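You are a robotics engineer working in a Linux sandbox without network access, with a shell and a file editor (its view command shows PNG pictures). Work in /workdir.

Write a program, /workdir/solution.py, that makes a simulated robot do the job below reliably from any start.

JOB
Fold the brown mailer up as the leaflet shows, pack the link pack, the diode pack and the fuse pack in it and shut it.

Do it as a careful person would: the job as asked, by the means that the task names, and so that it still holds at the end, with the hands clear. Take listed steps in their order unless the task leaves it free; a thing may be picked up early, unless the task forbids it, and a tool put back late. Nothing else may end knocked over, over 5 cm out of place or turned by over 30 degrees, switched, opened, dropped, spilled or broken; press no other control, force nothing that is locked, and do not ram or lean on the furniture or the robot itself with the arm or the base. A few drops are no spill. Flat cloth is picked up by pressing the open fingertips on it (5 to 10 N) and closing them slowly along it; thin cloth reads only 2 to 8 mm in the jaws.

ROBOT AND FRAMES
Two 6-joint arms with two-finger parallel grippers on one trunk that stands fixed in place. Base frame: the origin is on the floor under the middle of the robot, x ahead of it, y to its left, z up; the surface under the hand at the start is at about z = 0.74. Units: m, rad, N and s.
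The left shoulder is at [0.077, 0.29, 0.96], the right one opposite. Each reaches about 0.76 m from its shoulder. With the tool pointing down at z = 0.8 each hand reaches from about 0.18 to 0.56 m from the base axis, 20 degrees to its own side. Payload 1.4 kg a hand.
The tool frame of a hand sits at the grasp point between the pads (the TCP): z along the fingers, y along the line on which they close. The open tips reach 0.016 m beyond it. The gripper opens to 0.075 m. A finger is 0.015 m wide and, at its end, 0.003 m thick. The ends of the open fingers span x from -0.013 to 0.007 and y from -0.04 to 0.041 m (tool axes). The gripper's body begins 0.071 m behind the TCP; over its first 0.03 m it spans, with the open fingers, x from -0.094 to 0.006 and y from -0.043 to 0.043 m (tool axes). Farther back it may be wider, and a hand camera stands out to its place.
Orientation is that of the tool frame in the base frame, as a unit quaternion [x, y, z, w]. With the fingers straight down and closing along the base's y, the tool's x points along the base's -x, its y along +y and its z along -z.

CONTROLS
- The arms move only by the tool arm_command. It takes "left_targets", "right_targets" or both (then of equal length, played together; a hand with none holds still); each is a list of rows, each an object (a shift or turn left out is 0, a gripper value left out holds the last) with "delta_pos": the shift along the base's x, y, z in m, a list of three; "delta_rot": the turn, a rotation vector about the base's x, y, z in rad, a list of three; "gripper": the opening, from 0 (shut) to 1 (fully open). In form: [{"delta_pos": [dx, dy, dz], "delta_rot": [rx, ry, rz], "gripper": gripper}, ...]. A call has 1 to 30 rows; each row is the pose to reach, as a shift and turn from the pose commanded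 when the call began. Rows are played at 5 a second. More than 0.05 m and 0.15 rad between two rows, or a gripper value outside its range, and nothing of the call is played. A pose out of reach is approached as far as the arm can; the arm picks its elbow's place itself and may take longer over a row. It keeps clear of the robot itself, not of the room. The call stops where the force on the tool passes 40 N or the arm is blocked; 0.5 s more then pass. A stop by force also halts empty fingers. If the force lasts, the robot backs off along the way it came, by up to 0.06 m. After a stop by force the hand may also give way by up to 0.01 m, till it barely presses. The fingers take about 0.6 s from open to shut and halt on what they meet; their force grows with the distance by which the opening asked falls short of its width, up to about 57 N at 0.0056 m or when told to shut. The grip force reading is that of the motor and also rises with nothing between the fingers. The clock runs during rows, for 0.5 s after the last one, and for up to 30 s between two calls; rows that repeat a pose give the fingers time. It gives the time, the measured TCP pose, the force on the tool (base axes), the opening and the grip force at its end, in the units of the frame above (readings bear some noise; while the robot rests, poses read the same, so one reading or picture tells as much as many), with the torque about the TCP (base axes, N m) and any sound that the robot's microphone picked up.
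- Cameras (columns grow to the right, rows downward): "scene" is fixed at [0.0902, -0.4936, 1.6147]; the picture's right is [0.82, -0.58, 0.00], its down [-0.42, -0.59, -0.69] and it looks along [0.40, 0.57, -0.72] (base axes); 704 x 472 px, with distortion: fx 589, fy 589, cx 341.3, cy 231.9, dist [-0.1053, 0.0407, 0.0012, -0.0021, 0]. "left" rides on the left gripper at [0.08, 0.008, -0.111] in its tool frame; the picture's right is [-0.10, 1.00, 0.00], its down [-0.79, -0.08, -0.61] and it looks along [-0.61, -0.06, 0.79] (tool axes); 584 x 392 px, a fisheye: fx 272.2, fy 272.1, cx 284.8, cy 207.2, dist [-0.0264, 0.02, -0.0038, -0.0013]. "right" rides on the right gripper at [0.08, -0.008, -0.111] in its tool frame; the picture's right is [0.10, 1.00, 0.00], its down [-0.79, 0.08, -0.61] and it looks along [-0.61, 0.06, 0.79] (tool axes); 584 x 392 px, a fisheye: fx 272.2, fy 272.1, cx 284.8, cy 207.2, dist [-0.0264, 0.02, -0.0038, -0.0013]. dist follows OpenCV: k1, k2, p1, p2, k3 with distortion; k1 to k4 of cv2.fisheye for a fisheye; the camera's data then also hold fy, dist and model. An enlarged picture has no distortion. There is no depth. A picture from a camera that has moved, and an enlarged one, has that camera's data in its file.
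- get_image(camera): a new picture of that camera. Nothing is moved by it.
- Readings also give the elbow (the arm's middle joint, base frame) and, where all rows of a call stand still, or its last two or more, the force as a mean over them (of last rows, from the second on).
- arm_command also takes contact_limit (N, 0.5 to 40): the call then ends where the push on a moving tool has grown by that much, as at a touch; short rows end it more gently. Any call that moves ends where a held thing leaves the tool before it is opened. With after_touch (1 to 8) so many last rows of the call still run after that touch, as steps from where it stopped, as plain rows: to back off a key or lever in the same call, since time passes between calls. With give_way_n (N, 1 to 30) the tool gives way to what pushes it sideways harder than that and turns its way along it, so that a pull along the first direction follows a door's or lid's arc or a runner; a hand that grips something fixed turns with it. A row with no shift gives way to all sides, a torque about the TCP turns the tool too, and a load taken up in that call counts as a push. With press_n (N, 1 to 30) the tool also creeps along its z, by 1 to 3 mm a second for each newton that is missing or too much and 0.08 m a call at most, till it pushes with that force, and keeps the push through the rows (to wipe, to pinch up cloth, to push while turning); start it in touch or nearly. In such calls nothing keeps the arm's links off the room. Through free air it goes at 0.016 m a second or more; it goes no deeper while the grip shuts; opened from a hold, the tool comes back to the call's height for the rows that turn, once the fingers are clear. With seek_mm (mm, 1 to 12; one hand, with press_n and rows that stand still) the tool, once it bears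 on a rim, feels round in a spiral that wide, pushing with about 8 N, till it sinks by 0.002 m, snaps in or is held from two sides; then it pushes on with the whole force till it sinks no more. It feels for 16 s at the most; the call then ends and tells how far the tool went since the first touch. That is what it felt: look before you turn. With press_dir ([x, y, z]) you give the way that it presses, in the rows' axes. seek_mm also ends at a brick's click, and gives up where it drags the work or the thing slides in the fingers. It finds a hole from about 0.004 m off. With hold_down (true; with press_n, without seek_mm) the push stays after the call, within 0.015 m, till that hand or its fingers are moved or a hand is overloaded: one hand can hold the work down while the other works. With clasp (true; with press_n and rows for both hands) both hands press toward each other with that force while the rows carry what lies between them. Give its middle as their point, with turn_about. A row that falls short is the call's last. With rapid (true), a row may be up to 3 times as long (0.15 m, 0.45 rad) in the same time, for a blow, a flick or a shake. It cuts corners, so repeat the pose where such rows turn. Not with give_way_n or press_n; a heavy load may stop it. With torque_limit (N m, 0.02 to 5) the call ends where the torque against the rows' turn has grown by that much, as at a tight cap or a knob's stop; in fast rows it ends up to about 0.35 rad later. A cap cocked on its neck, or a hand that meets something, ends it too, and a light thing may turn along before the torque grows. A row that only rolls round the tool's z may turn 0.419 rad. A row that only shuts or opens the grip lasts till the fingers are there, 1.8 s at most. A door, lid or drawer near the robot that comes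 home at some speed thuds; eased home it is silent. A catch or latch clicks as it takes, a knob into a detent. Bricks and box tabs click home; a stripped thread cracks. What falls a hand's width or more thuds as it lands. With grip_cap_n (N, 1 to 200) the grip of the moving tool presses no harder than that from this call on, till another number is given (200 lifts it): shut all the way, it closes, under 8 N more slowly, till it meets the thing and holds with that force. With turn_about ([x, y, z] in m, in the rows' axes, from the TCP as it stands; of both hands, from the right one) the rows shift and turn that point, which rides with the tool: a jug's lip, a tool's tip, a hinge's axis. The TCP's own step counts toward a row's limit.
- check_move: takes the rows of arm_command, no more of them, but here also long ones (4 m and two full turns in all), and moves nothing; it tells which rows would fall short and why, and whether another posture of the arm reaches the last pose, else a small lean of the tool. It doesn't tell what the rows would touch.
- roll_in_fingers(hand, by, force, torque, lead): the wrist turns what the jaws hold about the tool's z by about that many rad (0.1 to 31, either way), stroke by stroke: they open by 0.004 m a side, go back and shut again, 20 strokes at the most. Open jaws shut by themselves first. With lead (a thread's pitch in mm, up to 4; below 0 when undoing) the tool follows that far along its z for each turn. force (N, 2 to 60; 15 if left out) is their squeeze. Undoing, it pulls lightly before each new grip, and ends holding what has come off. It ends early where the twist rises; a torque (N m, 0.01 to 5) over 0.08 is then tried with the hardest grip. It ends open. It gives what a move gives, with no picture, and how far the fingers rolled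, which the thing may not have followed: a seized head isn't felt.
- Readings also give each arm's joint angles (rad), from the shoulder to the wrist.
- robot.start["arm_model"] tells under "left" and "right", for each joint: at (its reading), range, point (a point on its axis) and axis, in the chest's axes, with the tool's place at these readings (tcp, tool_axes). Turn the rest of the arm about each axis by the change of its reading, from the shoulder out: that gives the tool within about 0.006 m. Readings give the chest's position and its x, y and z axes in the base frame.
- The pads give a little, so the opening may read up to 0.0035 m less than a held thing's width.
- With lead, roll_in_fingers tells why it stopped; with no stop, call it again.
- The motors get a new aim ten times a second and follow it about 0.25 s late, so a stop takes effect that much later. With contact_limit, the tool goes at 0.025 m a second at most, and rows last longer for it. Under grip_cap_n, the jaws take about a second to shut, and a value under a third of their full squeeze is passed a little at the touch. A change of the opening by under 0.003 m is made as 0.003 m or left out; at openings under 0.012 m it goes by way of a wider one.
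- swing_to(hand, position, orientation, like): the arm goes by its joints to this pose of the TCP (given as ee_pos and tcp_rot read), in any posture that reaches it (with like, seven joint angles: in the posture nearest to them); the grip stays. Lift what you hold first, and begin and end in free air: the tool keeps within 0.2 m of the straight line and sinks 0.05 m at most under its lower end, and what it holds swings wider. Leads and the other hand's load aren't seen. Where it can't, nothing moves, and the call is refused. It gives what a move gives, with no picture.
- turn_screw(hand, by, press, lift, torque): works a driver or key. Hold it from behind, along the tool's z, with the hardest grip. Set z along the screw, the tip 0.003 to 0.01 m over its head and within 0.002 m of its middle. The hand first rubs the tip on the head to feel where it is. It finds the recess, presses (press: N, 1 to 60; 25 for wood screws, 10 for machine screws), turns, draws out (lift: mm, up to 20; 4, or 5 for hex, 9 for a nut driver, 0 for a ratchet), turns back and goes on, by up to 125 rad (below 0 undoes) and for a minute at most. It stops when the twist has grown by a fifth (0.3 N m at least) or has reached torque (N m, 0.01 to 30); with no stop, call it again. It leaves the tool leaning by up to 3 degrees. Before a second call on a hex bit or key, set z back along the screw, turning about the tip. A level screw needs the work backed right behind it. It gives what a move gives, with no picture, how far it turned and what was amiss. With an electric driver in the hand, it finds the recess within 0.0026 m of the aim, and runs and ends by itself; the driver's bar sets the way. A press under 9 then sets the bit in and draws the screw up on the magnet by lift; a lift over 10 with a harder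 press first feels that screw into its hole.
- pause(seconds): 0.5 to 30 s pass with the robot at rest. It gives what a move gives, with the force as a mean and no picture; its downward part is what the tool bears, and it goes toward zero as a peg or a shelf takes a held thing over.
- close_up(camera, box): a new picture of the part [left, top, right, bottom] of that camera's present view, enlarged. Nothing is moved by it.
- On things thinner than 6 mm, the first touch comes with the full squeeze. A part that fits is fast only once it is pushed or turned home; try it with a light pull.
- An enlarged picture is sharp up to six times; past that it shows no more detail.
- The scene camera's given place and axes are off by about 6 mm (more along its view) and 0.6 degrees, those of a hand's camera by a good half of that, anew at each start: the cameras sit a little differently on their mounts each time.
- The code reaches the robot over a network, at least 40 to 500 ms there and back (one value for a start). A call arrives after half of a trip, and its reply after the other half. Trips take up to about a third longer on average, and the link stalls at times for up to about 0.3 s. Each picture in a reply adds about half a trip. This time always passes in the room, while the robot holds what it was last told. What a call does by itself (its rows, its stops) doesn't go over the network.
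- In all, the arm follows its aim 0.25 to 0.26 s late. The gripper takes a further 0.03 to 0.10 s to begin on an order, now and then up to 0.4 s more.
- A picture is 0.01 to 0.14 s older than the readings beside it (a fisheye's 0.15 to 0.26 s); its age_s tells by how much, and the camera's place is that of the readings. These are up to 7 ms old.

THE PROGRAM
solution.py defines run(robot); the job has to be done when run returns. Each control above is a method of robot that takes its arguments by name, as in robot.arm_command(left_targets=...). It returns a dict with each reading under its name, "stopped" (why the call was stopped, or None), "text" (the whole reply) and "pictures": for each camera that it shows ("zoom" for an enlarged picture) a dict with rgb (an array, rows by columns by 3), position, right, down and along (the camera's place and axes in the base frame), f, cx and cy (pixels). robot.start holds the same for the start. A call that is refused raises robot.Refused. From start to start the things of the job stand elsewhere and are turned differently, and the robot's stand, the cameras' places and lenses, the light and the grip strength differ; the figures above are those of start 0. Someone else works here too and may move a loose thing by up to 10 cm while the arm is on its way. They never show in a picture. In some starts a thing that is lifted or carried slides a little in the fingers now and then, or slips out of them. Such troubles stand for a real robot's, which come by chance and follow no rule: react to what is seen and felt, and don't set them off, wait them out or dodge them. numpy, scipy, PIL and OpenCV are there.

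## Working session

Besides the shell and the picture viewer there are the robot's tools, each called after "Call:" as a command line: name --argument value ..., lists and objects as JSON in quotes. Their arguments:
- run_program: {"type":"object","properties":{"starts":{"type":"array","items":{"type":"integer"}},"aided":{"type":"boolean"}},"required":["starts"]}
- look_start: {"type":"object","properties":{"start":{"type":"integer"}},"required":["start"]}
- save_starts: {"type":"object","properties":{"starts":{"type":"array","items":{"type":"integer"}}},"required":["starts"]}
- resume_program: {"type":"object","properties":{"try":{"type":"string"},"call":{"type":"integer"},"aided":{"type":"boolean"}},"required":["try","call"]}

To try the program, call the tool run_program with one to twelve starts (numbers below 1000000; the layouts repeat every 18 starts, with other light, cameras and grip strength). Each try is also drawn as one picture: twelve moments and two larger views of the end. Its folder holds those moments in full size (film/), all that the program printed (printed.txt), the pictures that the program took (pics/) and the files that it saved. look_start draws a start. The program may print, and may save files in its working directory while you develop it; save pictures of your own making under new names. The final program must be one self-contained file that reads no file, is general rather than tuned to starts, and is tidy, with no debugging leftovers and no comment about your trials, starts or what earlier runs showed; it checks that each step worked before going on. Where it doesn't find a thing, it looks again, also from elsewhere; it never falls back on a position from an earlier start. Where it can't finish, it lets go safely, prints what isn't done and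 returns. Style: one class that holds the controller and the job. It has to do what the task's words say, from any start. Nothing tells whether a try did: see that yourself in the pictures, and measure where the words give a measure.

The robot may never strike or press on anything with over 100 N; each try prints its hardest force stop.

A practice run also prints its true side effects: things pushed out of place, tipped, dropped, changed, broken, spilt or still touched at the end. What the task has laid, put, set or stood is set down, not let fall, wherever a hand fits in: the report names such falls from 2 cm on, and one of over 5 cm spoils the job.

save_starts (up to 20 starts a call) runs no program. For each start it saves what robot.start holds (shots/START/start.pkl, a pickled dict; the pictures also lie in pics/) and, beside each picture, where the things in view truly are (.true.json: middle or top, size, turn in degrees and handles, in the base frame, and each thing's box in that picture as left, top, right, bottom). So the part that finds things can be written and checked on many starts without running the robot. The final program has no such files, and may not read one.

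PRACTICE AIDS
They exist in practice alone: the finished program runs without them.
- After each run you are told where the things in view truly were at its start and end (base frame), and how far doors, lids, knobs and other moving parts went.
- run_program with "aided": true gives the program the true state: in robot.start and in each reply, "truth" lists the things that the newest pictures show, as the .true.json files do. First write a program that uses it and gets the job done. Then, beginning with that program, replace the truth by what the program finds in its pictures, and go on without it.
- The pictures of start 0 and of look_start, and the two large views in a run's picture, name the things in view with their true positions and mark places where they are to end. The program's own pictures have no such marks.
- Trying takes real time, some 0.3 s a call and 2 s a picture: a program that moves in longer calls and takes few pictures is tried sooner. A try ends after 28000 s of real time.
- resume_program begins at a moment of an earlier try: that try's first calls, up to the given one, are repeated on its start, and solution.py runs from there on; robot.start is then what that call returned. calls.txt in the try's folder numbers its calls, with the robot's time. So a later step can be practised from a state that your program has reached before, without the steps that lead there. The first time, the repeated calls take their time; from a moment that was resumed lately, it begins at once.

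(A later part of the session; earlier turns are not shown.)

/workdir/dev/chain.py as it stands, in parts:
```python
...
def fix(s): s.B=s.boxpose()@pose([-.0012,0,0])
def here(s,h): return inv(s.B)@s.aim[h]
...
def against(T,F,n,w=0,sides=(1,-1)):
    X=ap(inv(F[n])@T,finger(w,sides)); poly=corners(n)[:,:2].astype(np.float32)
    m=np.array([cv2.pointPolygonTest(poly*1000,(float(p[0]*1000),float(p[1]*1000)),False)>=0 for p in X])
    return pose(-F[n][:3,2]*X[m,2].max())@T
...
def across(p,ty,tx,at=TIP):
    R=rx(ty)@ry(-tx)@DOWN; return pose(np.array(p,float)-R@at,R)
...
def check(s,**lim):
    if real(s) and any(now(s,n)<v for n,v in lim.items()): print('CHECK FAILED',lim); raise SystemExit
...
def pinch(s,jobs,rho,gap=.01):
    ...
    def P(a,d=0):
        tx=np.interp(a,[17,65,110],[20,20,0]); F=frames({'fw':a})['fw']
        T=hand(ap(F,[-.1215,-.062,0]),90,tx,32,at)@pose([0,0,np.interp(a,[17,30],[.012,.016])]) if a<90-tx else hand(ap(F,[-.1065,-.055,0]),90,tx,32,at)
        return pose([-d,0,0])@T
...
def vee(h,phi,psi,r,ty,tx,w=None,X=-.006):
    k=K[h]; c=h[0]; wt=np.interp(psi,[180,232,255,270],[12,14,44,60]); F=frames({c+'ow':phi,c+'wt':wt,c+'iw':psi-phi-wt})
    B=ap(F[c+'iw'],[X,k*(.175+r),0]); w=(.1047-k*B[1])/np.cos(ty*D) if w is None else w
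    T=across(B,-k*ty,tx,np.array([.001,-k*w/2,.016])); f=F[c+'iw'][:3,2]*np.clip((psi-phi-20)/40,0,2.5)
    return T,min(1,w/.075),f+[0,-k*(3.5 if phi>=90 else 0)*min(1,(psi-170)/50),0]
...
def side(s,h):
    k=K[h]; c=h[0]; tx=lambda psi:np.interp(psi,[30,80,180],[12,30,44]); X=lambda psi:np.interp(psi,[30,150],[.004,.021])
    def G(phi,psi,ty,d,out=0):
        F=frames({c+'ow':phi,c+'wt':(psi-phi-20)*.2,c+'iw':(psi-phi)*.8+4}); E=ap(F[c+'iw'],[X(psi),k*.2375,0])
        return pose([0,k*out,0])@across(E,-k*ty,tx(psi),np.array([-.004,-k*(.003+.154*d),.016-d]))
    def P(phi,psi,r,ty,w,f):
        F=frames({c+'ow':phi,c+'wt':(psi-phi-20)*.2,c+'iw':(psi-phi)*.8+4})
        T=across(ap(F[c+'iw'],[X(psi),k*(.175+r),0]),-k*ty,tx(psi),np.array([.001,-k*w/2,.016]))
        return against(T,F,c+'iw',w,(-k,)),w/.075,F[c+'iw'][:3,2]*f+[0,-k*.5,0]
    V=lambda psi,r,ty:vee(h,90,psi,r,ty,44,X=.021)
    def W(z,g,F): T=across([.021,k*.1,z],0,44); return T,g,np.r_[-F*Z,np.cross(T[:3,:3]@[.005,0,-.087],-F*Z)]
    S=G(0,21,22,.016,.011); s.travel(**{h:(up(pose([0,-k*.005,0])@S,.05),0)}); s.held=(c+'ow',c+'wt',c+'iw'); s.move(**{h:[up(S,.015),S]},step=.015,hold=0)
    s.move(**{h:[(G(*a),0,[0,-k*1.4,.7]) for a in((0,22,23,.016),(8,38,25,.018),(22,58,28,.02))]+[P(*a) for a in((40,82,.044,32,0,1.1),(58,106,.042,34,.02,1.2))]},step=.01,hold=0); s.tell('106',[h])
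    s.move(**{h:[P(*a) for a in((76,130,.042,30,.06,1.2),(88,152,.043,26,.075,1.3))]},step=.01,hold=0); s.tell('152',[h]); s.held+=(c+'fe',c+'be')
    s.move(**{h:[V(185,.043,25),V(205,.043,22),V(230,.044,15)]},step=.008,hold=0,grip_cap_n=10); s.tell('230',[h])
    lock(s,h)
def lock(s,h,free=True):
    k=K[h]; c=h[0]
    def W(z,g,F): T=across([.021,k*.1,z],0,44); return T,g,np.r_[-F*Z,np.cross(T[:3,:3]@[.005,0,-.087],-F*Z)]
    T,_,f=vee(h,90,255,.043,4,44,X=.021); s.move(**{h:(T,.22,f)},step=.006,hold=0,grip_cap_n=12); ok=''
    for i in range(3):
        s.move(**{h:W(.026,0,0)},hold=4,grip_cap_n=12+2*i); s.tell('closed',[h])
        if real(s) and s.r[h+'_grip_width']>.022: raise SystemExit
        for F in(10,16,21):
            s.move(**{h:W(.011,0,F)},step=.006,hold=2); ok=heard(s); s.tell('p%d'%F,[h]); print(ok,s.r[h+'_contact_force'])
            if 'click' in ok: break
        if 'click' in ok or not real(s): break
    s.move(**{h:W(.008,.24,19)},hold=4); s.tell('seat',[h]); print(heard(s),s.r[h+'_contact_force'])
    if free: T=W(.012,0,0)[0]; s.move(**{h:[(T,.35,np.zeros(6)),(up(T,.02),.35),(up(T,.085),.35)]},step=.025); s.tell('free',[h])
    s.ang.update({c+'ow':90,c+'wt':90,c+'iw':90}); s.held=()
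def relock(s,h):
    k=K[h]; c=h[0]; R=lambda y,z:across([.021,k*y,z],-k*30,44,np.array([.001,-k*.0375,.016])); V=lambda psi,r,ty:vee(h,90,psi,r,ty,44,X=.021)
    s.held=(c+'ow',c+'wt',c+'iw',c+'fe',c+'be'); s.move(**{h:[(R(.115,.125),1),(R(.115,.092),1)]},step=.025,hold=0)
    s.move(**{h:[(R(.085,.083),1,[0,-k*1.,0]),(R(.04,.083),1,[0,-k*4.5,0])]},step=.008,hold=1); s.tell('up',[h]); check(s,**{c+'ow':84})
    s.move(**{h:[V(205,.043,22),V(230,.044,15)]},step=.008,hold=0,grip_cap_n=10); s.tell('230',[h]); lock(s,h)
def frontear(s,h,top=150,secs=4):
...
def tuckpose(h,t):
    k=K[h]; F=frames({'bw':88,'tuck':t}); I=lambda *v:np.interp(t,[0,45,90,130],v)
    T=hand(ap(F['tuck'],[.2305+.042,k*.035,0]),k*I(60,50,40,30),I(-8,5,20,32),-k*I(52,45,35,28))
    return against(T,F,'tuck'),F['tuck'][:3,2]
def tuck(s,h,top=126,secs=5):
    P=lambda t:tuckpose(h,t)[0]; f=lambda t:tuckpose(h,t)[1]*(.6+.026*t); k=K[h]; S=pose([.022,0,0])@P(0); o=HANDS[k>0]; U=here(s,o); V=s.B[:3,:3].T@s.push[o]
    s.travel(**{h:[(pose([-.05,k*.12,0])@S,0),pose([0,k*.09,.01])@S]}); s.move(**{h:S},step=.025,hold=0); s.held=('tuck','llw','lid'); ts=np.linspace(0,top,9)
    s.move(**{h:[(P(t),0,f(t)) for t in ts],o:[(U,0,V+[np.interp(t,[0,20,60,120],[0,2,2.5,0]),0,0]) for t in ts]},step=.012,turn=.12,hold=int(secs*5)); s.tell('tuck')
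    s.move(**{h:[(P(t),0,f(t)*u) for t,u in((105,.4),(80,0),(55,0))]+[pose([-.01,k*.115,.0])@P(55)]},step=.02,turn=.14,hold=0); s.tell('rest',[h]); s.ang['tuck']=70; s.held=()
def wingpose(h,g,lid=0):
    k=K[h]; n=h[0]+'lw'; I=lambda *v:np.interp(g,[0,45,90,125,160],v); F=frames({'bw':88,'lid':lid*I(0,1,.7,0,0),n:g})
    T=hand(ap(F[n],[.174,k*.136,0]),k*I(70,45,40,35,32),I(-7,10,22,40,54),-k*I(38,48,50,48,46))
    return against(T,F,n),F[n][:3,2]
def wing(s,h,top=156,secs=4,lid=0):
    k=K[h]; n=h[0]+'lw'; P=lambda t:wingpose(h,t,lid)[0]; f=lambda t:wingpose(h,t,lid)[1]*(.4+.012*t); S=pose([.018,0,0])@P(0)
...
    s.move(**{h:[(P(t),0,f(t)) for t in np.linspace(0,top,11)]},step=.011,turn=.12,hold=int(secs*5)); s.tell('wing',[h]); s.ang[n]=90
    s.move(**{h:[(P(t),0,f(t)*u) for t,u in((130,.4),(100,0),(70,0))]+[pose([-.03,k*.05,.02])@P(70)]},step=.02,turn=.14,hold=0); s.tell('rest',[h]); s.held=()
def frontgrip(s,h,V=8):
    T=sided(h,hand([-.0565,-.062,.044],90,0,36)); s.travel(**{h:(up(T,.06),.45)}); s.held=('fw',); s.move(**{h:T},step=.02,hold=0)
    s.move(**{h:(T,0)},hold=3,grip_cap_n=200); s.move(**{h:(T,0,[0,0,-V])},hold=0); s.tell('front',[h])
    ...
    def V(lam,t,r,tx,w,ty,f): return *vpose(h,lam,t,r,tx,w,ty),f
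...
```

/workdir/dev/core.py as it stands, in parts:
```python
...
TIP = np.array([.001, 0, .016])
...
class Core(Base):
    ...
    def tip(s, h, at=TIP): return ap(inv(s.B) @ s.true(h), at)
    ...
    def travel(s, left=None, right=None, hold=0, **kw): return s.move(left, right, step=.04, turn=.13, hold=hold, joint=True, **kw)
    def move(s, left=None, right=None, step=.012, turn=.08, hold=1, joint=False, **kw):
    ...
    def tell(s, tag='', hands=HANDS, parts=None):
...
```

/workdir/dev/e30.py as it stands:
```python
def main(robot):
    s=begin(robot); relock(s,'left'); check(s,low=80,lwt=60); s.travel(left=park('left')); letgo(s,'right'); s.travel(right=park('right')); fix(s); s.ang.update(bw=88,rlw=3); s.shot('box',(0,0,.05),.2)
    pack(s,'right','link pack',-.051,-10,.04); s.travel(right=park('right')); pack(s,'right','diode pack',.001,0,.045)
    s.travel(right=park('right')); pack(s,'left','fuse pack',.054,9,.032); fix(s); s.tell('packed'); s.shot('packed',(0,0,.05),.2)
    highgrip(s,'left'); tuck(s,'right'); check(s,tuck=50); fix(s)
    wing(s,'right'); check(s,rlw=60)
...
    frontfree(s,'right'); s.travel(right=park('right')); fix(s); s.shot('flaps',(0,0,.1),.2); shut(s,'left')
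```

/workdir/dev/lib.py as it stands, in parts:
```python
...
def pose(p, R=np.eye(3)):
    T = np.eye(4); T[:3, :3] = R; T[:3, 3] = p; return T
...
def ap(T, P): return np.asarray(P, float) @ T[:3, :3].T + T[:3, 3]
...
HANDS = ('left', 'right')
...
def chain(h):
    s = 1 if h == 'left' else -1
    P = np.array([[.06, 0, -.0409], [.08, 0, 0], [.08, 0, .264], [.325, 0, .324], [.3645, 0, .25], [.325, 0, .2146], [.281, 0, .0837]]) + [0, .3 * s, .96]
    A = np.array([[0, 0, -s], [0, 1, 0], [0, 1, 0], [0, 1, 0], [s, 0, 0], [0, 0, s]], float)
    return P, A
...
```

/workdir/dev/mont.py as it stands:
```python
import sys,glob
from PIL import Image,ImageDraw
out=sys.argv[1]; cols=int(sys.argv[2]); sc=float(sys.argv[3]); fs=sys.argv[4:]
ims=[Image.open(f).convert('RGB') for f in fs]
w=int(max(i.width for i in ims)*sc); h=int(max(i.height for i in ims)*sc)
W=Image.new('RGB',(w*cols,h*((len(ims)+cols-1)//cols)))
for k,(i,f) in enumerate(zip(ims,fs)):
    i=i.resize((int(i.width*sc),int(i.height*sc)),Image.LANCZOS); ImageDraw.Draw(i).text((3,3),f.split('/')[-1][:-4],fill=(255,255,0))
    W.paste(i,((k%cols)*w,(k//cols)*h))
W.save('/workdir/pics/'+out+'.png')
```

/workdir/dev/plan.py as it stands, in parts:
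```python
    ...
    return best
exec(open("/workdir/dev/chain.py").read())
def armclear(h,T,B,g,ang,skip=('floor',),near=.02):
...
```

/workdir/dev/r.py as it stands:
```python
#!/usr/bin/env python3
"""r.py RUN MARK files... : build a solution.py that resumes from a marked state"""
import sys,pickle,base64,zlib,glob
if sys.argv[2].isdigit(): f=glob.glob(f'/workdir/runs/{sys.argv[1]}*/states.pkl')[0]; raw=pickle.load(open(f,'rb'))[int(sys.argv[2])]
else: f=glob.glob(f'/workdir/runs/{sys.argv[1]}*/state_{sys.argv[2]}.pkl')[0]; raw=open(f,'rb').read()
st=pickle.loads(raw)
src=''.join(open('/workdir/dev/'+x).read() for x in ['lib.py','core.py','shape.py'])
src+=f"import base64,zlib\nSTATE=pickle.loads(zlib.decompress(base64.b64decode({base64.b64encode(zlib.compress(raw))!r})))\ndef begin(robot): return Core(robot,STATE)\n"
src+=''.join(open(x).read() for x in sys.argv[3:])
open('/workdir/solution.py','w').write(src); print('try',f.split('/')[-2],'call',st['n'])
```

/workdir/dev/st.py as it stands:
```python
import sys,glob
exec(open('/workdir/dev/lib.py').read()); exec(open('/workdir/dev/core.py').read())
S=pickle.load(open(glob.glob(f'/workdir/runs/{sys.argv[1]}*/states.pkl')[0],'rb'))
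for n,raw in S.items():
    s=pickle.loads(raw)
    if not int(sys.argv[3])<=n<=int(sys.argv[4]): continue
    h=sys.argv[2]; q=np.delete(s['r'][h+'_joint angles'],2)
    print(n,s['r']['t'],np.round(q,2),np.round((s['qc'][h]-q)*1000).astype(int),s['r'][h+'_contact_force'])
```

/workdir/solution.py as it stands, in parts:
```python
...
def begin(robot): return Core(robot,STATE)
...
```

Call:
resume_program --try "046_start0" --call 103 --aided true

```text
start 0: the program ran to its end; ended at 286 s after 5 calls; force stops 0; side effects: mailer lid is still touched; mailer right dust is still touched; mailer left side is still touched; mailer left roll is still touched; mailer left inner is still touched; picture: runs/048_start0/film.png
truly, at the start (base frame, m): brown mailer middle [0.42, 0.045, 0.741], turned -96.0 degrees; link pack middle [0.505, -0.244, 0.748], turned 4.0 degrees; brown mailer inside top [0.424, 0.045, 0.743], turned -96.0 degrees; diode pack middle [0.607, -0.185, 0.748], turned 57.0 degrees; fuse pack middle [0.552, 0.317, 0.748], turned -154.0 degrees; brown mailer left front ear middle [0.346, 0.178, 0.741], turned to -0.0 degrees (shut 90.0, open 0.0); brown mailer front wall middle [0.332, 0.054, 0.741], turned to 0.0 degrees (shut 90.0, open 0.0); brown mailer left outer wall middle [0.434, 0.181, 0.741], turned to -0.0 degrees (shut 90.0, open 0.0); brown mailer left wall top middle [0.438, 0.216, 0.741], turned to 0.0 degrees (shut 90.0, open 0.0); brown mailer left inner wall middle [0.441, 0.251, 0.741], turned to 0.0 degrees (shut 90.0, open 0.0); brown mailer right front ear middle [0.321, -0.07, 0.741], turned to -0.0 degrees (shut 90.0, open 0.0); two-stud strip middle [0.36, -0.405, 0.745], turned -5.0 degrees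; brown mailer left back ear middle [0.52, 0.161, 0.741], turned to 0.0 degrees (shut 90.0, open 0.0); brown mailer back wall middle [0.509, 0.036, 0.741], turned to -0.0 degrees (shut 90.0, open 0.0); brown mailer right outer wall middle [0.407, -0.09, 0.741], turned to -0.0 degrees (shut 90.0, open 0.0); three-stud strip middle [0.4, -0.35, 0.745], turned 1.0 degrees
truly, at the end (base frame, m): brown mailer middle [0.389, 0.046, 0.742], turned -92.0 degrees; link pack middle [0.505, -0.244, 0.748], turned 4.0 degrees; diode pack middle [0.607, -0.18, 0.748], turned 57.0 degrees; fuse pack middle [0.552, 0.317, 0.748], turned -154.0 degrees; brown mailer left inner wall middle [0.392, 0.129, 0.798], turned to 118.9 degrees (shut 90.0, open 0.0); brown mailer right lid wing middle [0.443, -0.072, 0.862], turned to 2.1 degrees (shut 90.0, open 0.0); brown mailer left outer wall middle [0.393, 0.153, 0.774], turned to 83.2 degrees (shut 90.0, open 0.0); brown mailer left back ear middle [0.424, 0.145, 0.773], turned to 88.9 degrees (shut 90.0, open 0.0); brown mailer left wall top middle [0.393, 0.157, 0.81], turned to 5.8 degrees (shut 90.0, open 0.0); brown mailer left front ear middle [0.36, 0.144, 0.773], turned to 95.3 degrees (shut 90.0, open 0.0); brown mailer right wall top middle [0.386, -0.054, 0.807], turned to 80.1 degrees (shut 90.0, open 0.0); brown mailer right inner wall middle [0.387, -0.05, 0.776], turned to 99.2 degrees (shut 90.0, open 0.0); brown mailer lid middle [0.448, 0.044, 0.861], turned to 0.1 degrees (shut 90.0, open 0.0); brown mailer back wall middle [0.446, 0.044, 0.774], turned to 89.2 degrees (shut 90.0, open 0.0); brown mailer right outer wall middle [0.386, -0.058, 0.774], turned to 89.6 degrees (shut 90.0, open 0.0); brown mailer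 left lid wing middle [0.451, 0.16, 0.862], turned to -0.7 degrees (shut 90.0, open 0.0)
truly, parts that move: brown mailer left front ear turns from 90 (shut) to 0 (open) degrees: -0 at the start, -0 to 95.4 on the way, 95.3 at the end; brown mailer front wall turns from 90 (shut) to 0 (open) degrees: 0 at the start, 0 to 88.8 on the way, 88.8 at the end; brown mailer left outer wall turns from 90 (shut) to 0 (open) degrees: -0 at the start, -0 to 90.4 on the way, 83.2 at the end; brown mailer left wall top turns from 90 (shut) to 0 (open) degrees: 0 at the start, 0 to 41.2 on the way, 5.8 at the end; brown mailer left inner wall turns from 90 (shut) to 0 (open) degrees: 0 at the start, 0 to 118.9 on the way, 118.9 at the end; brown mailer right front ear turns from 90 (shut) to 0 (open) degrees: -0 at the start, -0 to -0 on the way, -0 at the end; brown mailer left back ear turns from 90 (shut) to 0 (open) degrees: 0 at the start, 0 to 88.9 on the way, 88.9 at the end; brown mailer back wall turns from 90 (shut) to 0 (open) degrees: -0 at the start, -0 to 89.2 on the way, 89.2 at the end
#105 up l tip=[19.2 72.1 61.6] e=[-1.8 -0.4 -2.7] F=[8.5 -9.2 -11.5] w=74.9,0.1 box=[1 0],-1,t0 lfe=90 fw=88 low=90 lwt=41 liw=72 bw=89 row=90 llw=-1 rwt=80 riw=99 rlw=3
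#106 230 l tip=[15.1 81.4 37.6] e=[-5.9 -7.1 1.6] F=[5.9 -2.7 -9.6] w=58.6,10.8 box=[1 0],-1,t0 lfe=88 fw=88 low=79 lwt=12 liw=109 bw=89 row=90 llw=-1 rwt=80 riw=99 rlw=3
#108 closed l tip=[18.8 82.7 29.3] e=[-2.2 -17.3 3.3] F=[-4.5 3.2 7.1] w=55.4,9.9 box=[2 1],-2,t0 lfe=95 fw=89 low=83 lwt=6 liw=119 bw=89 row=90 llw=-1 rwt=80 riw=99 rlw=2
```

```bash
cd /workdir; python3 dev/st.py 048 left 104 108; python3 dev/st.py 046 left 95 100;  python3 dev/st.py 046 right 67 72; python3 dev/mont.py m 2 1 runs/048*/film/1[01]*.png; ls runs/048*/pics
```

```text
104 278.1 [ 0.1   0.22  2.65 -0.56  1.3   0.5 ] [  0   6  12 -42  -7  18] [1.7, -1.2, 2.8]
105 281.0 [ 0.39  0.31  2.6  -0.67  1.51  0.68] [ 29   9 -34   5 -37  38] [-5.6, 7.1, 3.9]
106 282.7 [ 0.47  0.35  2.55 -0.57  1.7   0.56] [ 11  40 -32  37  32 -13] [-9.2, 7.4, 11.2]
107 284.6 [ 0.55  0.38  2.47 -0.45  1.86  0.51] [  5  34 -23  22  46 -22] [-7.1, 2.5, 8.2]
108 286.3 [ 0.57  0.4   2.45 -0.43  1.92  0.48] [ -5  33 -22  37  67 -21] [-7.0, 1.9, 6.2]
95 256.6 [-0.18  0.6   2.07  0.34  1.18 -0.05] [  3   0  27 -39 -12 -10] [-0.1, -0.8, 2.4]
96 260.7 [ 0.05  0.13  2.46 -0.14  1.11  0.44] [ 22 -28  16 -36  25  28] [5.3, 1.9, -0.5]
97 262.6 [ 0.3   0.19  2.53 -0.38  1.4   0.58] [17  9  5  6 58 10] [1.0, 1.1, 4.4]
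98 265.0 [ 0.47  0.38  2.54 -0.57  1.7   0.57] [ 18  16 -27  37  33 -20] [-4.5, 2.6, 4.6]
100 268.8 [ 0.57  0.45  2.46 -0.46  1.96  0.47] [  0  85  11  62  12 -12] [-11.1, 5.3, 28.5]
67 186.0 [0.1  0.53 2.19 0.14 1.22 0.24] [ -8  19  10 -21 -20 -17] [0.3, 0.7, 3.5]
68 190.2 [ 0.38  0.16  2.44 -0.28  1.33  0.7 ] [ 11 -17  13 -33  13  23] [3.6, -1.8, -0.8]
69 192.1 [ 0.59  0.28  2.39 -0.36  1.62  0.77] [  6  26 -17  -2  38   7] [-4.5, -3.7, 2.6]
70 195.3 [ 0.72  0.48  2.31 -0.39  1.91  0.74] [  8  22 -14   3 -14  -4] [-4.3, -5.3, 4.1]
72 199.5 [ 0.8   0.57  2.17 -0.22  2.13  0.66] [ -7  86  25  45 -40  -5] [-6.6, -1.8, 22.6]ls: cannot access 'runs/048*/pics': No such file or directory
```

View /workdir/pics/m.png

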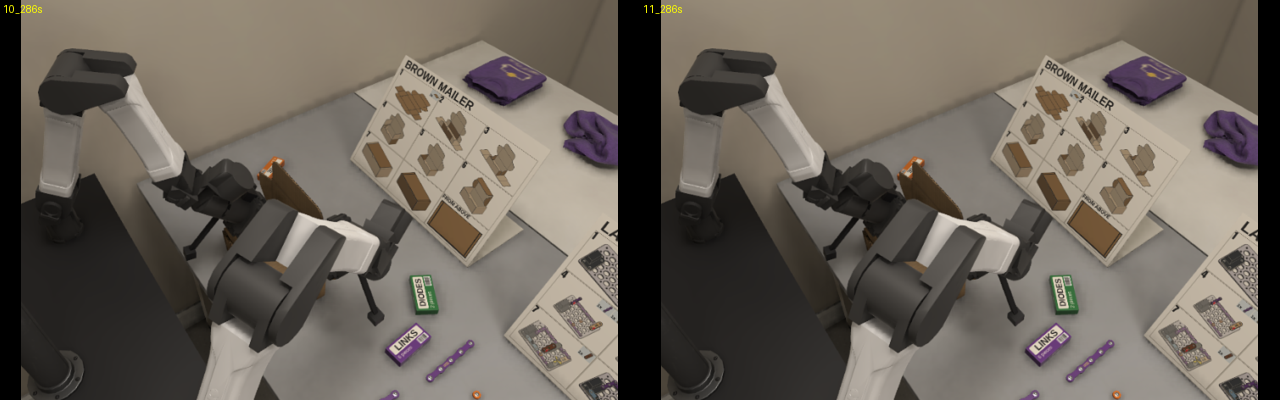

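```bash
cd /workdir && python3 - <<'E'
s=open('dev/chain.py').read()
s=s.replace("R=lambda y,z:across([.021,k*y,z],-k*30,44,np.array([.001,-k*.0375,.016]))","R=lambda y,z,w=.075:across([.021,k*y,z],-k*30,44,np.array([.001,-k*w/2,.016]))")
s=s.replace("(R(.04,.083),1,[0,-k*4.5,0])]},step=.008,hold=1)","(R(.055,.083),1,[0,-k*2.5,0]),(R(.072,.074,.044),.044/.075,[0,-k*3.5,0])]},step=.006,hold=2)")
s=s.replace("s.move(**{h:[V(205,.043,22),V(230,.044,15)]},step=.008,hold=0,grip_cap_n=10)","s.move(**{h:[V(208,.036,22),V(220,.037,19),V(232,.038,15)]},step=.004,hold=0,grip_cap_n=12)")
s=s.replace("s.move(**{h:[V(185,.043,25),V(205,.043,22),V(230,.044,15)]},step=.008,hold=0,grip_cap_n=10)","s.move(**{h:V(175,.036,26)},step=.006,hold=2,grip_cap_n=12); s.tell('175',[h]); s.move(**{h:[V(192,.036,24),V(208,.036,22),V(220,.037,19),V(232,.038,15)]},step=.004,hold=0)")
s=s.replace("vee(h,90,255,.043,4,44,X=.021)","vee(h,90,255,.041,4,44,X=.021)")
open('dev/chain.py','w').write(s)
E
python3 dev/r.py 046 103 dev/chain.py dev/e30.py && python3 dev/dry.py 0 | grep -v pack
```

```text
try 046_start0 call 103
 [0, 0, 0]
 [0, 0, 0]
 [0, 0, 0]
 [0, 0, 0]
  .. near right call 160 /18 {'tuck': (3, 13)}
  .. near right call 171 /8 {'fw': (1, 1)}

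dry ok, t= 202
```

Call:
resume_program --try "046_start0" --call 103 --aided true

```text
start 0: the program ran to its end; ended at 404 s after 52 calls; force stops 0; side effects: mailer lid is still touched; mailer left dust is still touched; pack links was dropped, not set down; link pack was let fall 10 cm into its place; picture: runs/049_start0/film.png
truly, at the start (base frame, m): brown mailer middle [0.42, 0.045, 0.741], turned -96.0 degrees; link pack middle [0.505, -0.244, 0.748], turned 4.0 degrees; brown mailer inside top [0.424, 0.045, 0.743], turned -96.0 degrees; diode pack middle [0.607, -0.185, 0.748], turned 57.0 degrees; fuse pack middle [0.552, 0.317, 0.748], turned -154.0 degrees; brown mailer left front ear middle [0.346, 0.178, 0.741], turned to -0.0 degrees (shut 90.0, open 0.0); brown mailer front wall middle [0.332, 0.054, 0.741], turned to 0.0 degrees (shut 90.0, open 0.0); brown mailer left outer wall middle [0.434, 0.181, 0.741], turned to -0.0 degrees (shut 90.0, open 0.0); brown mailer left wall top middle [0.438, 0.216, 0.741], turned to 0.0 degrees (shut 90.0, open 0.0); brown mailer left inner wall middle [0.441, 0.251, 0.741], turned to 0.0 degrees (shut 90.0, open 0.0); brown mailer right front ear middle [0.321, -0.07, 0.741], turned to -0.0 degrees (shut 90.0, open 0.0); two-stud strip middle [0.36, -0.405, 0.745], turned -5.0 degrees; brown mailer left back ear middle [0.52, 0.161, 0.741], turned to 0.0 degrees (shut 90.0, open 0.0); brown mailer back wall middle [0.509, 0.036, 0.741], turned to -0.0 degrees (shut 90.0, open 0.0); brown mailer right outer wall middle [0.407, -0.09, 0.741], turned to -0.0 degrees (shut 90.0, open 0.0); three-stud strip middle [0.4, -0.35, 0.745], turned 1.0 degrees
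truly, at the end (base frame, m): brown mailer middle [0.388, 0.046, 0.742], turned -92.0 degrees; link pack middle [0.512, -0.249, 0.748], turned 0.0 degrees; brown mailer inside top [0.392, 0.046, 0.743], turned -92.0 degrees; diode pack middle [0.569, -0.138, 0.748], turned 58.0 degrees; fuse pack middle [0.39, 0.103, 0.752], turned 176.0 degrees; brown mailer left lid wing middle [0.45, 0.16, 0.862], turned to 1.7 degrees (shut 90.0, open 0.0); brown mailer left wall top middle [0.392, 0.146, 0.806], turned to 90.9 degrees (shut 90.0, open 0.0); brown mailer lid middle [0.446, 0.044, 0.861], turned to -0.7 degrees (shut 90.0, open 0.0); brown mailer right lid wing middle [0.439, -0.072, 0.862], turned to 6.0 degrees (shut 90.0, open 0.0); brown mailer left back ear middle [0.423, 0.145, 0.773], turned to 89.5 degrees (shut 90.0, open 0.0); brown mailer tuck flap middle [0.432, 0.044, 0.941], turned to 30.3 degrees (shut 90.0, open 0.0); brown mailer left inner wall middle [0.392, 0.142, 0.774], turned to 88.4 degrees (shut 90.0, open 0.0); brown mailer left outer wall middle [0.392, 0.15, 0.774], turned to 89.6 degrees (shut 90.0, open 0.0); brown mailer left front ear middle [0.36, 0.147, 0.773], turned to 89.5 degrees (shut 90.0, open 0.0); brown mailer back wall middle [0.445, 0.044, 0.774], turned to 89.7 degrees (shut 90.0, open 0.0); brown mailer right wall top middle [0.384, -0.054, 0.807], turned to 79.9 degrees (shut 90.0, open 0.0)
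truly, parts that move: brown mailer left front ear turns from 90 (shut) to 0 (open) degrees: -0 at the start, -0 to 89.9 on the way, 89.5 at the end; brown mailer front wall turns from 90 (shut) to 0 (open) degrees: 0 at the start, 0 to 89.4 on the way, 89.4 at the end; brown mailer left outer wall turns from 90 (shut) to 0 (open) degrees: -0 at the start, -0 to 90.3 on the way, 89.6 at the end; brown mailer left wall top turns from 90 (shut) to 0 (open) degrees: 0 at the start, 0 to 91.2 on the way, 90.9 at the end; brown mailer left inner wall turns from 90 (shut) to 0 (open) degrees: 0 at the start, 0 to 117.4 on the way, 88.4 at the end; brown mailer right front ear turns from 90 (shut) to 0 (open) degrees: -0 at the start, -0 to -0 on the way, -0 at the end; brown mailer left back ear turns from 90 (shut) to 0 (open) degrees: 0 at the start, 0 to 89.5 on the way, 89.5 at the end; brown mailer back wall turns from 90 (shut) to 0 (open) degrees: -0 at the start, -0 to 89.7 on the way, 89.7 at the end
7.4 -5.7] F=[0.2 0. -0.1] w=39.4,21.7 box=[1 0],0,t0 lfe=90 low=90 lwt=91 liw=88 lbe=90 row=90 llw=-1 riw=99 rlw=6
STOPPED stopped in row 5 (right hand): the held thing left the tool; the comma
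#124 over r tip=[-24.7 -29. 123.7] e=[-1.7 6.7 -2.8] F=[-0.9 -1. 2. ] w=0.0,0.1 box=[1 0],0,t0 lfe=90 fw=89 lwt=91 liw=88 bw=90 row=90 llw=-1 lid=-1 rwt=80 riw=99 rlw=6
#126 put r tip=[6.6 -50.3 16. ] e=[-0.4 0.7 -0.5] F=[0.5 0. -0.9] w=47.7,0.0 box=[1 0],0,t0 lfe=90 fw=89 low=90 lwt=91 liw=88 lbe=90 bw=90 row=90 lid=-1 rwt=80 riw=99 rlw=6
link pack [ 130. -292.    8.] 0.0 0
#131 got r tip=[222.8 -218.5 4.1] e=[-2.9 0.1 -2.9] F=[0. 0. -0.] w=0.0,17.4 box=[1 0],0,t0 lfe=90 fw=89 low=90 lwt=91 liw=88 lbe=90 llw=-1 lid=-1 rlw=6
#133 over r tip=[-23.7 6.5 120.6] e=[-0.7 5.8 -1.9] F=[-0.4 -0.9 1.1] w=0.0,17.4 box=[1 0],0,t0 lfe=90 fw=89 low=90 lwt=91 liw=88 lbe=90 bw=90 llw=-1 lid=-1 rwt=80 riw=99
#135 put r tip=[6.3 2. 12.1] e=[-0.7 1. -0.4] F=[0.4 0.1 -0.8] w=53.1,0.0 box=[1 0],0,t0 lfe=90 fw=89 low=90 lwt=91 liw=88 lbe=90 bw=90 row=90 llw=-1 lid=-1 rwt=80 riw=99
diode pack [ 185. -180.    8.] 58.0 0
#140 got l tip=[162.8 275.6 5.3] e=[-0.3 -0.6 -1.7] F=[0. 0. 0.] w=31.4,21.5 box=[1 0],0,t0 low=90 lwt=91 liw=88 lbe=90 row=90 llw=-1 lid=-1 rwt=80 riw=99 rlw=6
#142 over l tip=[-23.5 34.8 120.9] e=[-0.5 -3. -5.2] F=[-1.5 0.8 2.6] w=31.0,19.0 box=[1 0],0,t0 lfe=90 fw=89 low=90 lwt=91 liw=88 lbe=90 bw=90 llw=-1 lid=-1 rwt=80 rlw=6
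#144 put l tip=[3.6 55.7 14.9] e=[-3.4 1.7 -1.2] F=[0.7 -0.1 -0.8] w=40.0,0.0 box=[1 0],0,t0 lfe=90 fw=89 low=90 lwt=91 liw=88 lbe=90 bw=90 llw=-1 lid=-1 rwt=80 riw=99 rlw=6
fuse pack [ 1. 57. 11.] 178.0 0
#145 packed l tip=[-40.3 78.8 132.3] e=[2.7 -5.2 6.2] F=[1.2 0.6 -2.8] w=40.0,0.0 r tip=[-48.2 -210.2 143.7] e=[1.8 -0.2 3.7] F=[0. -0. 0.] w=53.1,0.1 box=[1 0],0,t0 lfe=90 fw=89 low=90 lwt=91 liw=88 lbe=90 bw=90 llw=-1 lid=-1 rwt=80 rlw=6
#150 lid l tip=[59. 81.3 130. ] e=[-2.1 0.3 -2.9] F=[0.6 0.2 -9.4] w=2.2,57.0 box=[3 0],0,t0 lfe=90 low=90 lwt=91 liw=88 lbe=90 bw=90 row=90 llw=-1 lid=-1 rwt=80 rlw=6
#154 tuck l tip=[59.8 80.3 129.7] e=[-1.3 -0.7 -3.3] F=[0.5 0.2 -9.1] w=2.2,57.2 r tip=[48.3 -28.6 189.6] e=[22.9 6.4 34.1] F=[0. -0.1 -3.3] w=0.0,28.0 box=[1 1],-1,t1 lfe=90 low=90 lwt=91 liw=88 lbe=90 bw=90 llw=2 lid=1 rwt=80 riw=99 rlw=6 tf=56
#155 rest r tip=[22.8 -150.6 206.6] e=[0.9 -0.6 2.2] F=[-1.1 -1. 1.1] w=0.0,28.0 box=[1 1],-1,t0 lfe=90 fw=89 low=90 lwt=91 liw=88 lbe=90 bw=90 llw=2 lid=-1 rwt=80 rlw=6 tf=30
CHECK FAILED {'tuck': 50}
```

```bash
cd /workdir; head -22 runs/049*/printed.txt | cut -c1-190; python3 dev/st.py 049 right 152 155; python3 dev/mont.py m 2 1 runs/049*/box.png runs/049*/packed.png runs/049*/film/1[01]*.png
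```

```text
#105 up l tip=[16.7 86.4 60.6] e=[-4.3 -4.6 -2.4] F=[-1.3 0.4 1.8] w=58.2,0.8 box=[0 0],-1,t0 lfe=89 fw=88 low=85 lwt=41 liw=72 bw=89 row=90 llw=-1 rwt=80 riw=99 rlw=3
#106 230 l tip=[18. 92.1 35.6] e=[-3. 1.2 -4.8] F=[-1.1 0. 0.4] w=26.6,1.3 box=[0 0],-1,t0 lfe=90 fw=88 low=89 lwt=54 liw=101 bw=89 row=90 llw=-1 rwt=80 riw=99 rlw=3
#108 closed l tip=[21. 99. 24.9] e=[0. -1. -1.1] F=[0. 0. 0.] w=9.0,14.5 box=[0 0],-1,t0 lfe=90 fw=88 low=90 lwt=62 liw=117 bw=89 row=90 llw=-1 rwt=80 riw=99 rlw=3
#109 p10 l tip=[22.4 98.2 17. ] e=[1.4 -1.8 6. ] F=[1.8 -0.1 -6.4] w=9.3,10.0 box=[1 0],-1,t0 lfe=90 fw=88 low=90 lwt=70 liw=110 bw=89 row=90 llw=-1 rwt=80 riw=99 rlw=3
 [-6.6, 2.4, 22.5]
#110 p16 l tip=[21. 99.5 14.2] e=[-0. -0.5 3.2] F=[1.1 0.2 -8.9] w=9.3,10.6 box=[1 0],-1,t0 lfe=90 fw=88 low=90 lwt=78 liw=102 bw=89 row=90 llw=-1 rwt=80 riw=99 rlw=3
 [-4.7, -0.1, 26.4]
#111 p21 l tip=[16.7 101.8 9.3] e=[-4.3 1.8 -1.7] F=[0.4 0.6 -10.5] w=9.3,10.5 box=[1 0],-1,t0 lfe=90 fw=89 low=90 lwt=80 liw=100 bw=89 row=90 llw=-1 rwt=80 riw=99 rlw=3
heard: click, click [-4.0, -1.0, 28.5]
#112 seat l tip=[20. 96.3 10.1] e=[-1. -3.7 2.1] F=[3.1 0.6 -13.4] w=18.2,0.0 box=[1 0],-1,t0 lfe=90 fw=89 low=90 lwt=91 liw=89 bw=89 row=90 llw=-1 rwt=80 riw=99 rlw=3
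 [-5.0, -1.9, 28.7]
#113 free l tip=[22.7 96.6 103.1] e=[1.7 -3.4 6.1] F=[-1. 0.3 0.5] w=26.2,0.0 box=[1 0],-1,t0 lfe=90 low=90 lwt=91 liw=88 bw=90 row=90 llw=-1 rwt=80 riw=99 rlw=3
#121 got r tip=[122.9 -294.1 1.3] e=[-3.3 -7.4 -5.7] F=[0.2 0. -0.1] w=39.4,21.7 box=[1 0],0,t0 lfe=90 low=90 lwt=91 liw=88 lbe=90 row=90 llw=-1 riw=99 rlw=6
STOPPED stopped in row 5 (right hand): the held thing left the tool; the comma
#124 over r tip=[-24.7 -29. 123.7] e=[-1.7 6.7 -2.8] F=[-0.9 -1. 2. ] w=0.0,0.1 box=[1 0],0,t0 lfe=90 fw=89 lwt=91 liw=88 bw=90 row=90 llw=-1 lid=-1 rwt=80 riw=99 rlw=6
#126 put r tip=[6.6 -50.3 16. ] e=[-0.4 0.7 -0.5] F=[0.5 0. -0.9] w=47.7,0.0 box=[1 0],0,t0 lfe=90 fw=89 low=90 lwt=91 liw=88 lbe=90 bw=90 row=90 lid=-1 rwt=80 riw=99 rlw=6
link pack [ 130. -292.    8.] 0.0 0
#131 got r tip=[222.8 -218.5 4.1] e=[-2.9 0.1 -2.9] F=[0. 0. -0.] w=0.0,17.4 box=[1 0],0,t0 lfe=90 fw=89 low=90 lwt=91 liw=88 lbe=90 llw=-1 lid=-1 rlw=6
#133 over r tip=[-23.7 6.5 120.6] e=[-0.7 5.8 -1.9] F=[-0.4 -0.9 1.1] w=0.0,17.4 box=[1 0],0,t0 lfe=90 fw=89 low=90 lwt=91 liw=88 lbe=90 bw=90 llw=-1 lid=-1 rwt=80 riw=99
#135 put r tip=[6.3 2. 12.1] e=[-0.7 1. -0.4] F=[0.4 0.1 -0.8] w=53.1,0.0 box=[1 0],0,t0 lfe=90 fw=89 low=90 lwt=91 liw=88 lbe=90 bw=90 row=90 llw=-1 lid=-1 rwt=80 riw=99
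diode pack [ 185. -180.    8.] 58.0 0
#140 got l tip=[162.8 275.6 5.3] e=[-0.3 -0.6 -1.7] F=[0. 0. 0.] w=31.4,21.5 box=[1 0],0,t0 low=90 lwt=91 liw=88 lbe=90 row=90 llw=-1 lid=-1 rwt=80 riw=99 rlw=6
152 390.2 [0.32 0.82 1.11 0.97 0.66 1.49] [ -2  27 -25 -14  19  18] [-8.5, -2.2, 0.2]
154 400.3 [ 0.6   0.22  2.04 -0.    1.5   1.23] [  4  34  36  73  28 -33] [1.4, -0.5, 6.5]
155 403.6 [0.13 0.26 1.88 0.65 0.87 1.13] [ -8 -14   3  27 -29 -29] [5.7, 0.7, -0.5]
```

View /workdir/pics/m.png

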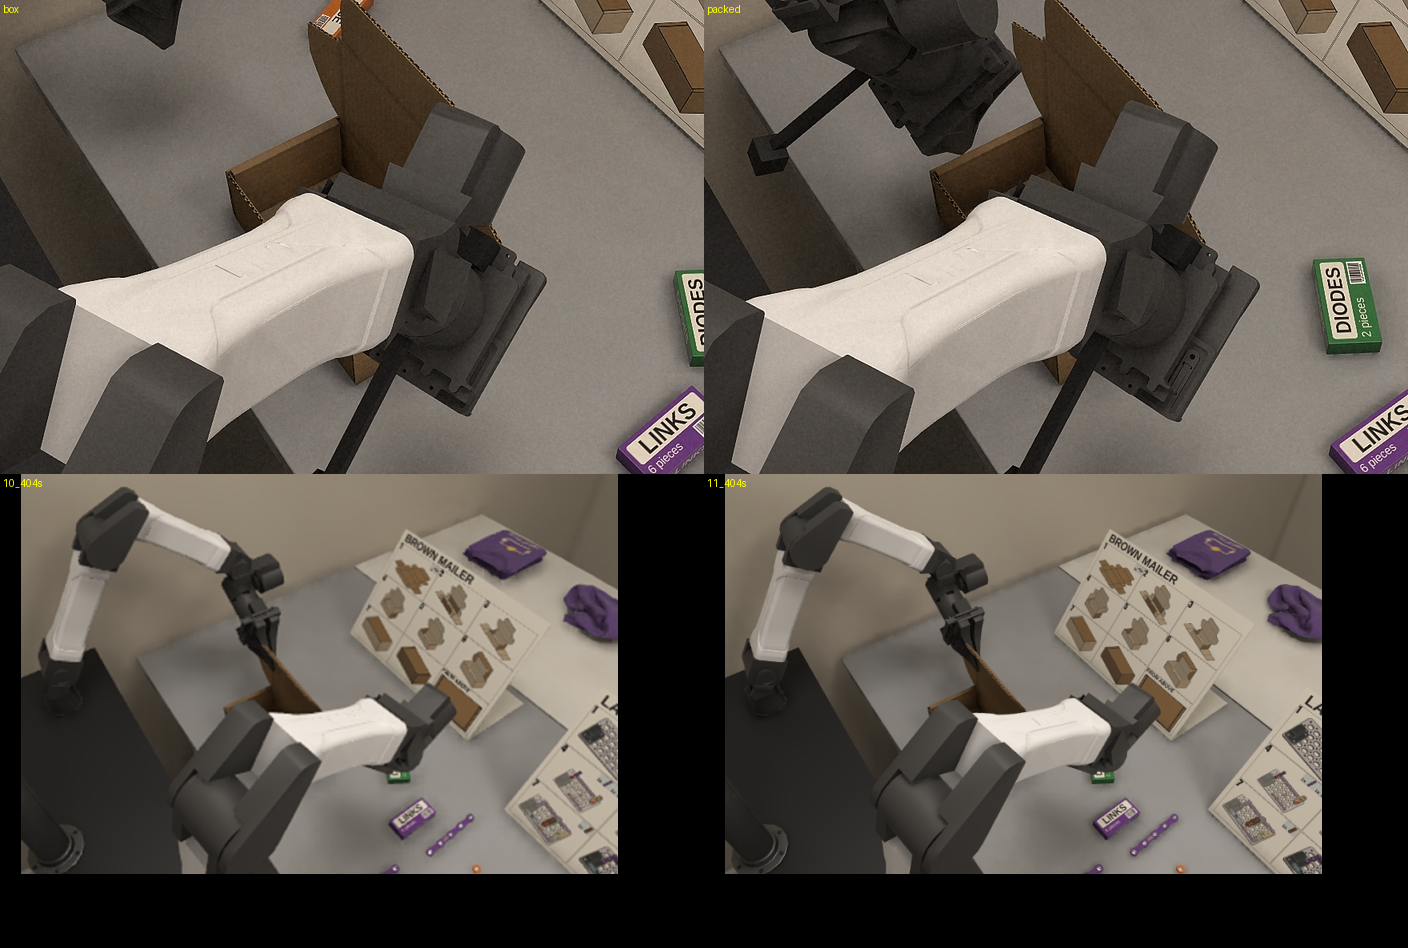

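```bash
cd /workdir
python3 - <<'E'
s=open('dev/chain.py').read()
a=s.index("def tuck(s,h"); b=s.index("def wingpose")
s=s[:a]+'''def sweep(s,h,pf,ff,stages,secs,tag,other=None):
    off=np.zeros(3)
    for t0,t1 in zip(stages,stages[1:]):
        ts=np.linspace(t0,t1,int(abs(t1-t0)/14)+2)[1:]; rows=[(pose(pf(t)[1]@off)@pf(t)[0],0,pf(t)[1][:,2]*ff(t)) for t in ts]
        s.move(**{h:rows},**({HANDS[h=='left']:[other(t) for t in ts]} if other else {}),step=.011,turn=.12,hold=int(secs*5) if t1==stages[-1] else 0)
        e=pf(t1)[1].T@(ap(pf(t1)[0],TIP)-s.tip(h)); off=np.clip(off+.8*e,-.015,.015)*[1,1,1]; s.tell(f'{tag}{t1}',[h]); print('   lag',np.round(e*1000))
def tuck(s,h,top=126,secs=5):
    pf=lambda t:tuckpose(h,t); P=lambda t:pf(t)[0]; ff=lambda t:np.interp(t,[0,15,45,90,130],[.6,1.9,3,3.9,4.6]); k=K[h]; S=pose([.022,0,0])@P(0); o=HANDS[k>0]; U=here(s,o); V=s.B[:3,:3].T@s.push[o]
    s.travel(**{h:[(pose([-.05,k*.12,0])@S,0),pose([0,k*.09,.01])@S]}); s.move(**{h:S},step=.025,hold=0); s.held=('tuck','llw','lid')
    sweep(s,h,pf,ff,(0,40,75,105,top,top),secs,'tuck',lambda t:(U,0,V+[np.interp(t,[0,20,60,120],[0,2,2.5,0]),0,0]))
    s.move(**{h:[(P(t),0,pf(t)[1][:,2]*u) for t,u in((105,1.5),(80,0),(55,0))]+[pose([-.01,k*.115,.0])@P(55)]},step=.02,turn=.14,hold=0); s.tell('rest',[h]); s.ang['tuck']=70; s.held=()
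'''+s[b:]
s=s.replace("return against(T,F,'tuck'),F['tuck'][:3,2]","return against(T,F,'tuck'),F['tuck'][:3,:3]").replace("[.2305+.042,k*.035,0]","[.2305+.044,k*.035,0]")
s=s.replace("-k*I(38,48,50,48,46))\n    return against(T,F,n),F[n][:3,2]","-k*I(38,48,50,48,46))\n    return against(T,F,n),F[n][:3,:3]")
a=s.index("def wing(s,h"); b=s.index("def frontgrip")
s=s[:a]+'''def wing(s,h,top=155,secs=3.5,lid=0):
    k=K[h]; n=h[0]+'lw'; pf=lambda t:wingpose(h,t,lid); P=lambda t:pf(t)[0]; ff=lambda t:.5+.015*t; S=pose([.018,0,0])@P(0)
    s.travel(**{h:(pose([0,k*.04,.03])@S,0)}); s.held=(n,); s.move(**{h:S},step=.025,hold=0)
    sweep(s,h,pf,ff,(0,70,125,top),secs,'wing'); s.ang[n]=90
    s.move(**{h:[(P(t),0,pf(t)[1][:,2]*u) for t,u in((130,.8),(100,0),(70,0))]+[pose([-.03,k*.05,.02])@P(70)]},step=.02,turn=.14,hold=0); s.tell('rest',[h]); s.held=()
'''+s[b:]
open('dev/chain.py','w').write(s)
s=open('dev/e30.py').read().split('\n')
open('dev/e31.py','w').write("def main(robot):\n    s=begin(robot); tuck(s,'right'); check(s,tuck=50); fix(s)\n"+'\n'.join(s[5:]))
E
cat dev/e31.py; python3 dev/r.py 049 150 dev/chain.py dev/e31.py && python3 dev/dry.py 0 | grep -v pack
```

```text
def main(robot):
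    s=begin(robot); tuck(s,'right'); check(s,tuck=50); fix(s)
    wing(s,'right'); check(s,rlw=60)
    frontgrip(s,'right'); letgo(s,'left'); wing(s,'left',lid=8); check(s,llw=60)
    frontfree(s,'right'); s.travel(right=park('right')); fix(s); s.shot('flaps',(0,0,.1),.2); shut(s,'left')
try 049_start0 call 150
   lag [  1.   2. -18.]
   lag [ -7.   7. -11.]
   lag [-6.  7. -7.]
   lag [ 3.  2. -2.]
   lag [ 1.  1. -1.]
   lag [-2.  3. -6.]
   lag [-7. -4. -1.]
   lag [-4. -4. -3.]
  .. near right call 165 /18 {'tuck': (3, 13)}
   lag [-2. -3. -6.]
   lag [-4.  3.  0.]
   lag [-4.  5. -4.]
  .. near right call 177 /8 {'fw': (1, 1)}

dry ok, t= 111
```

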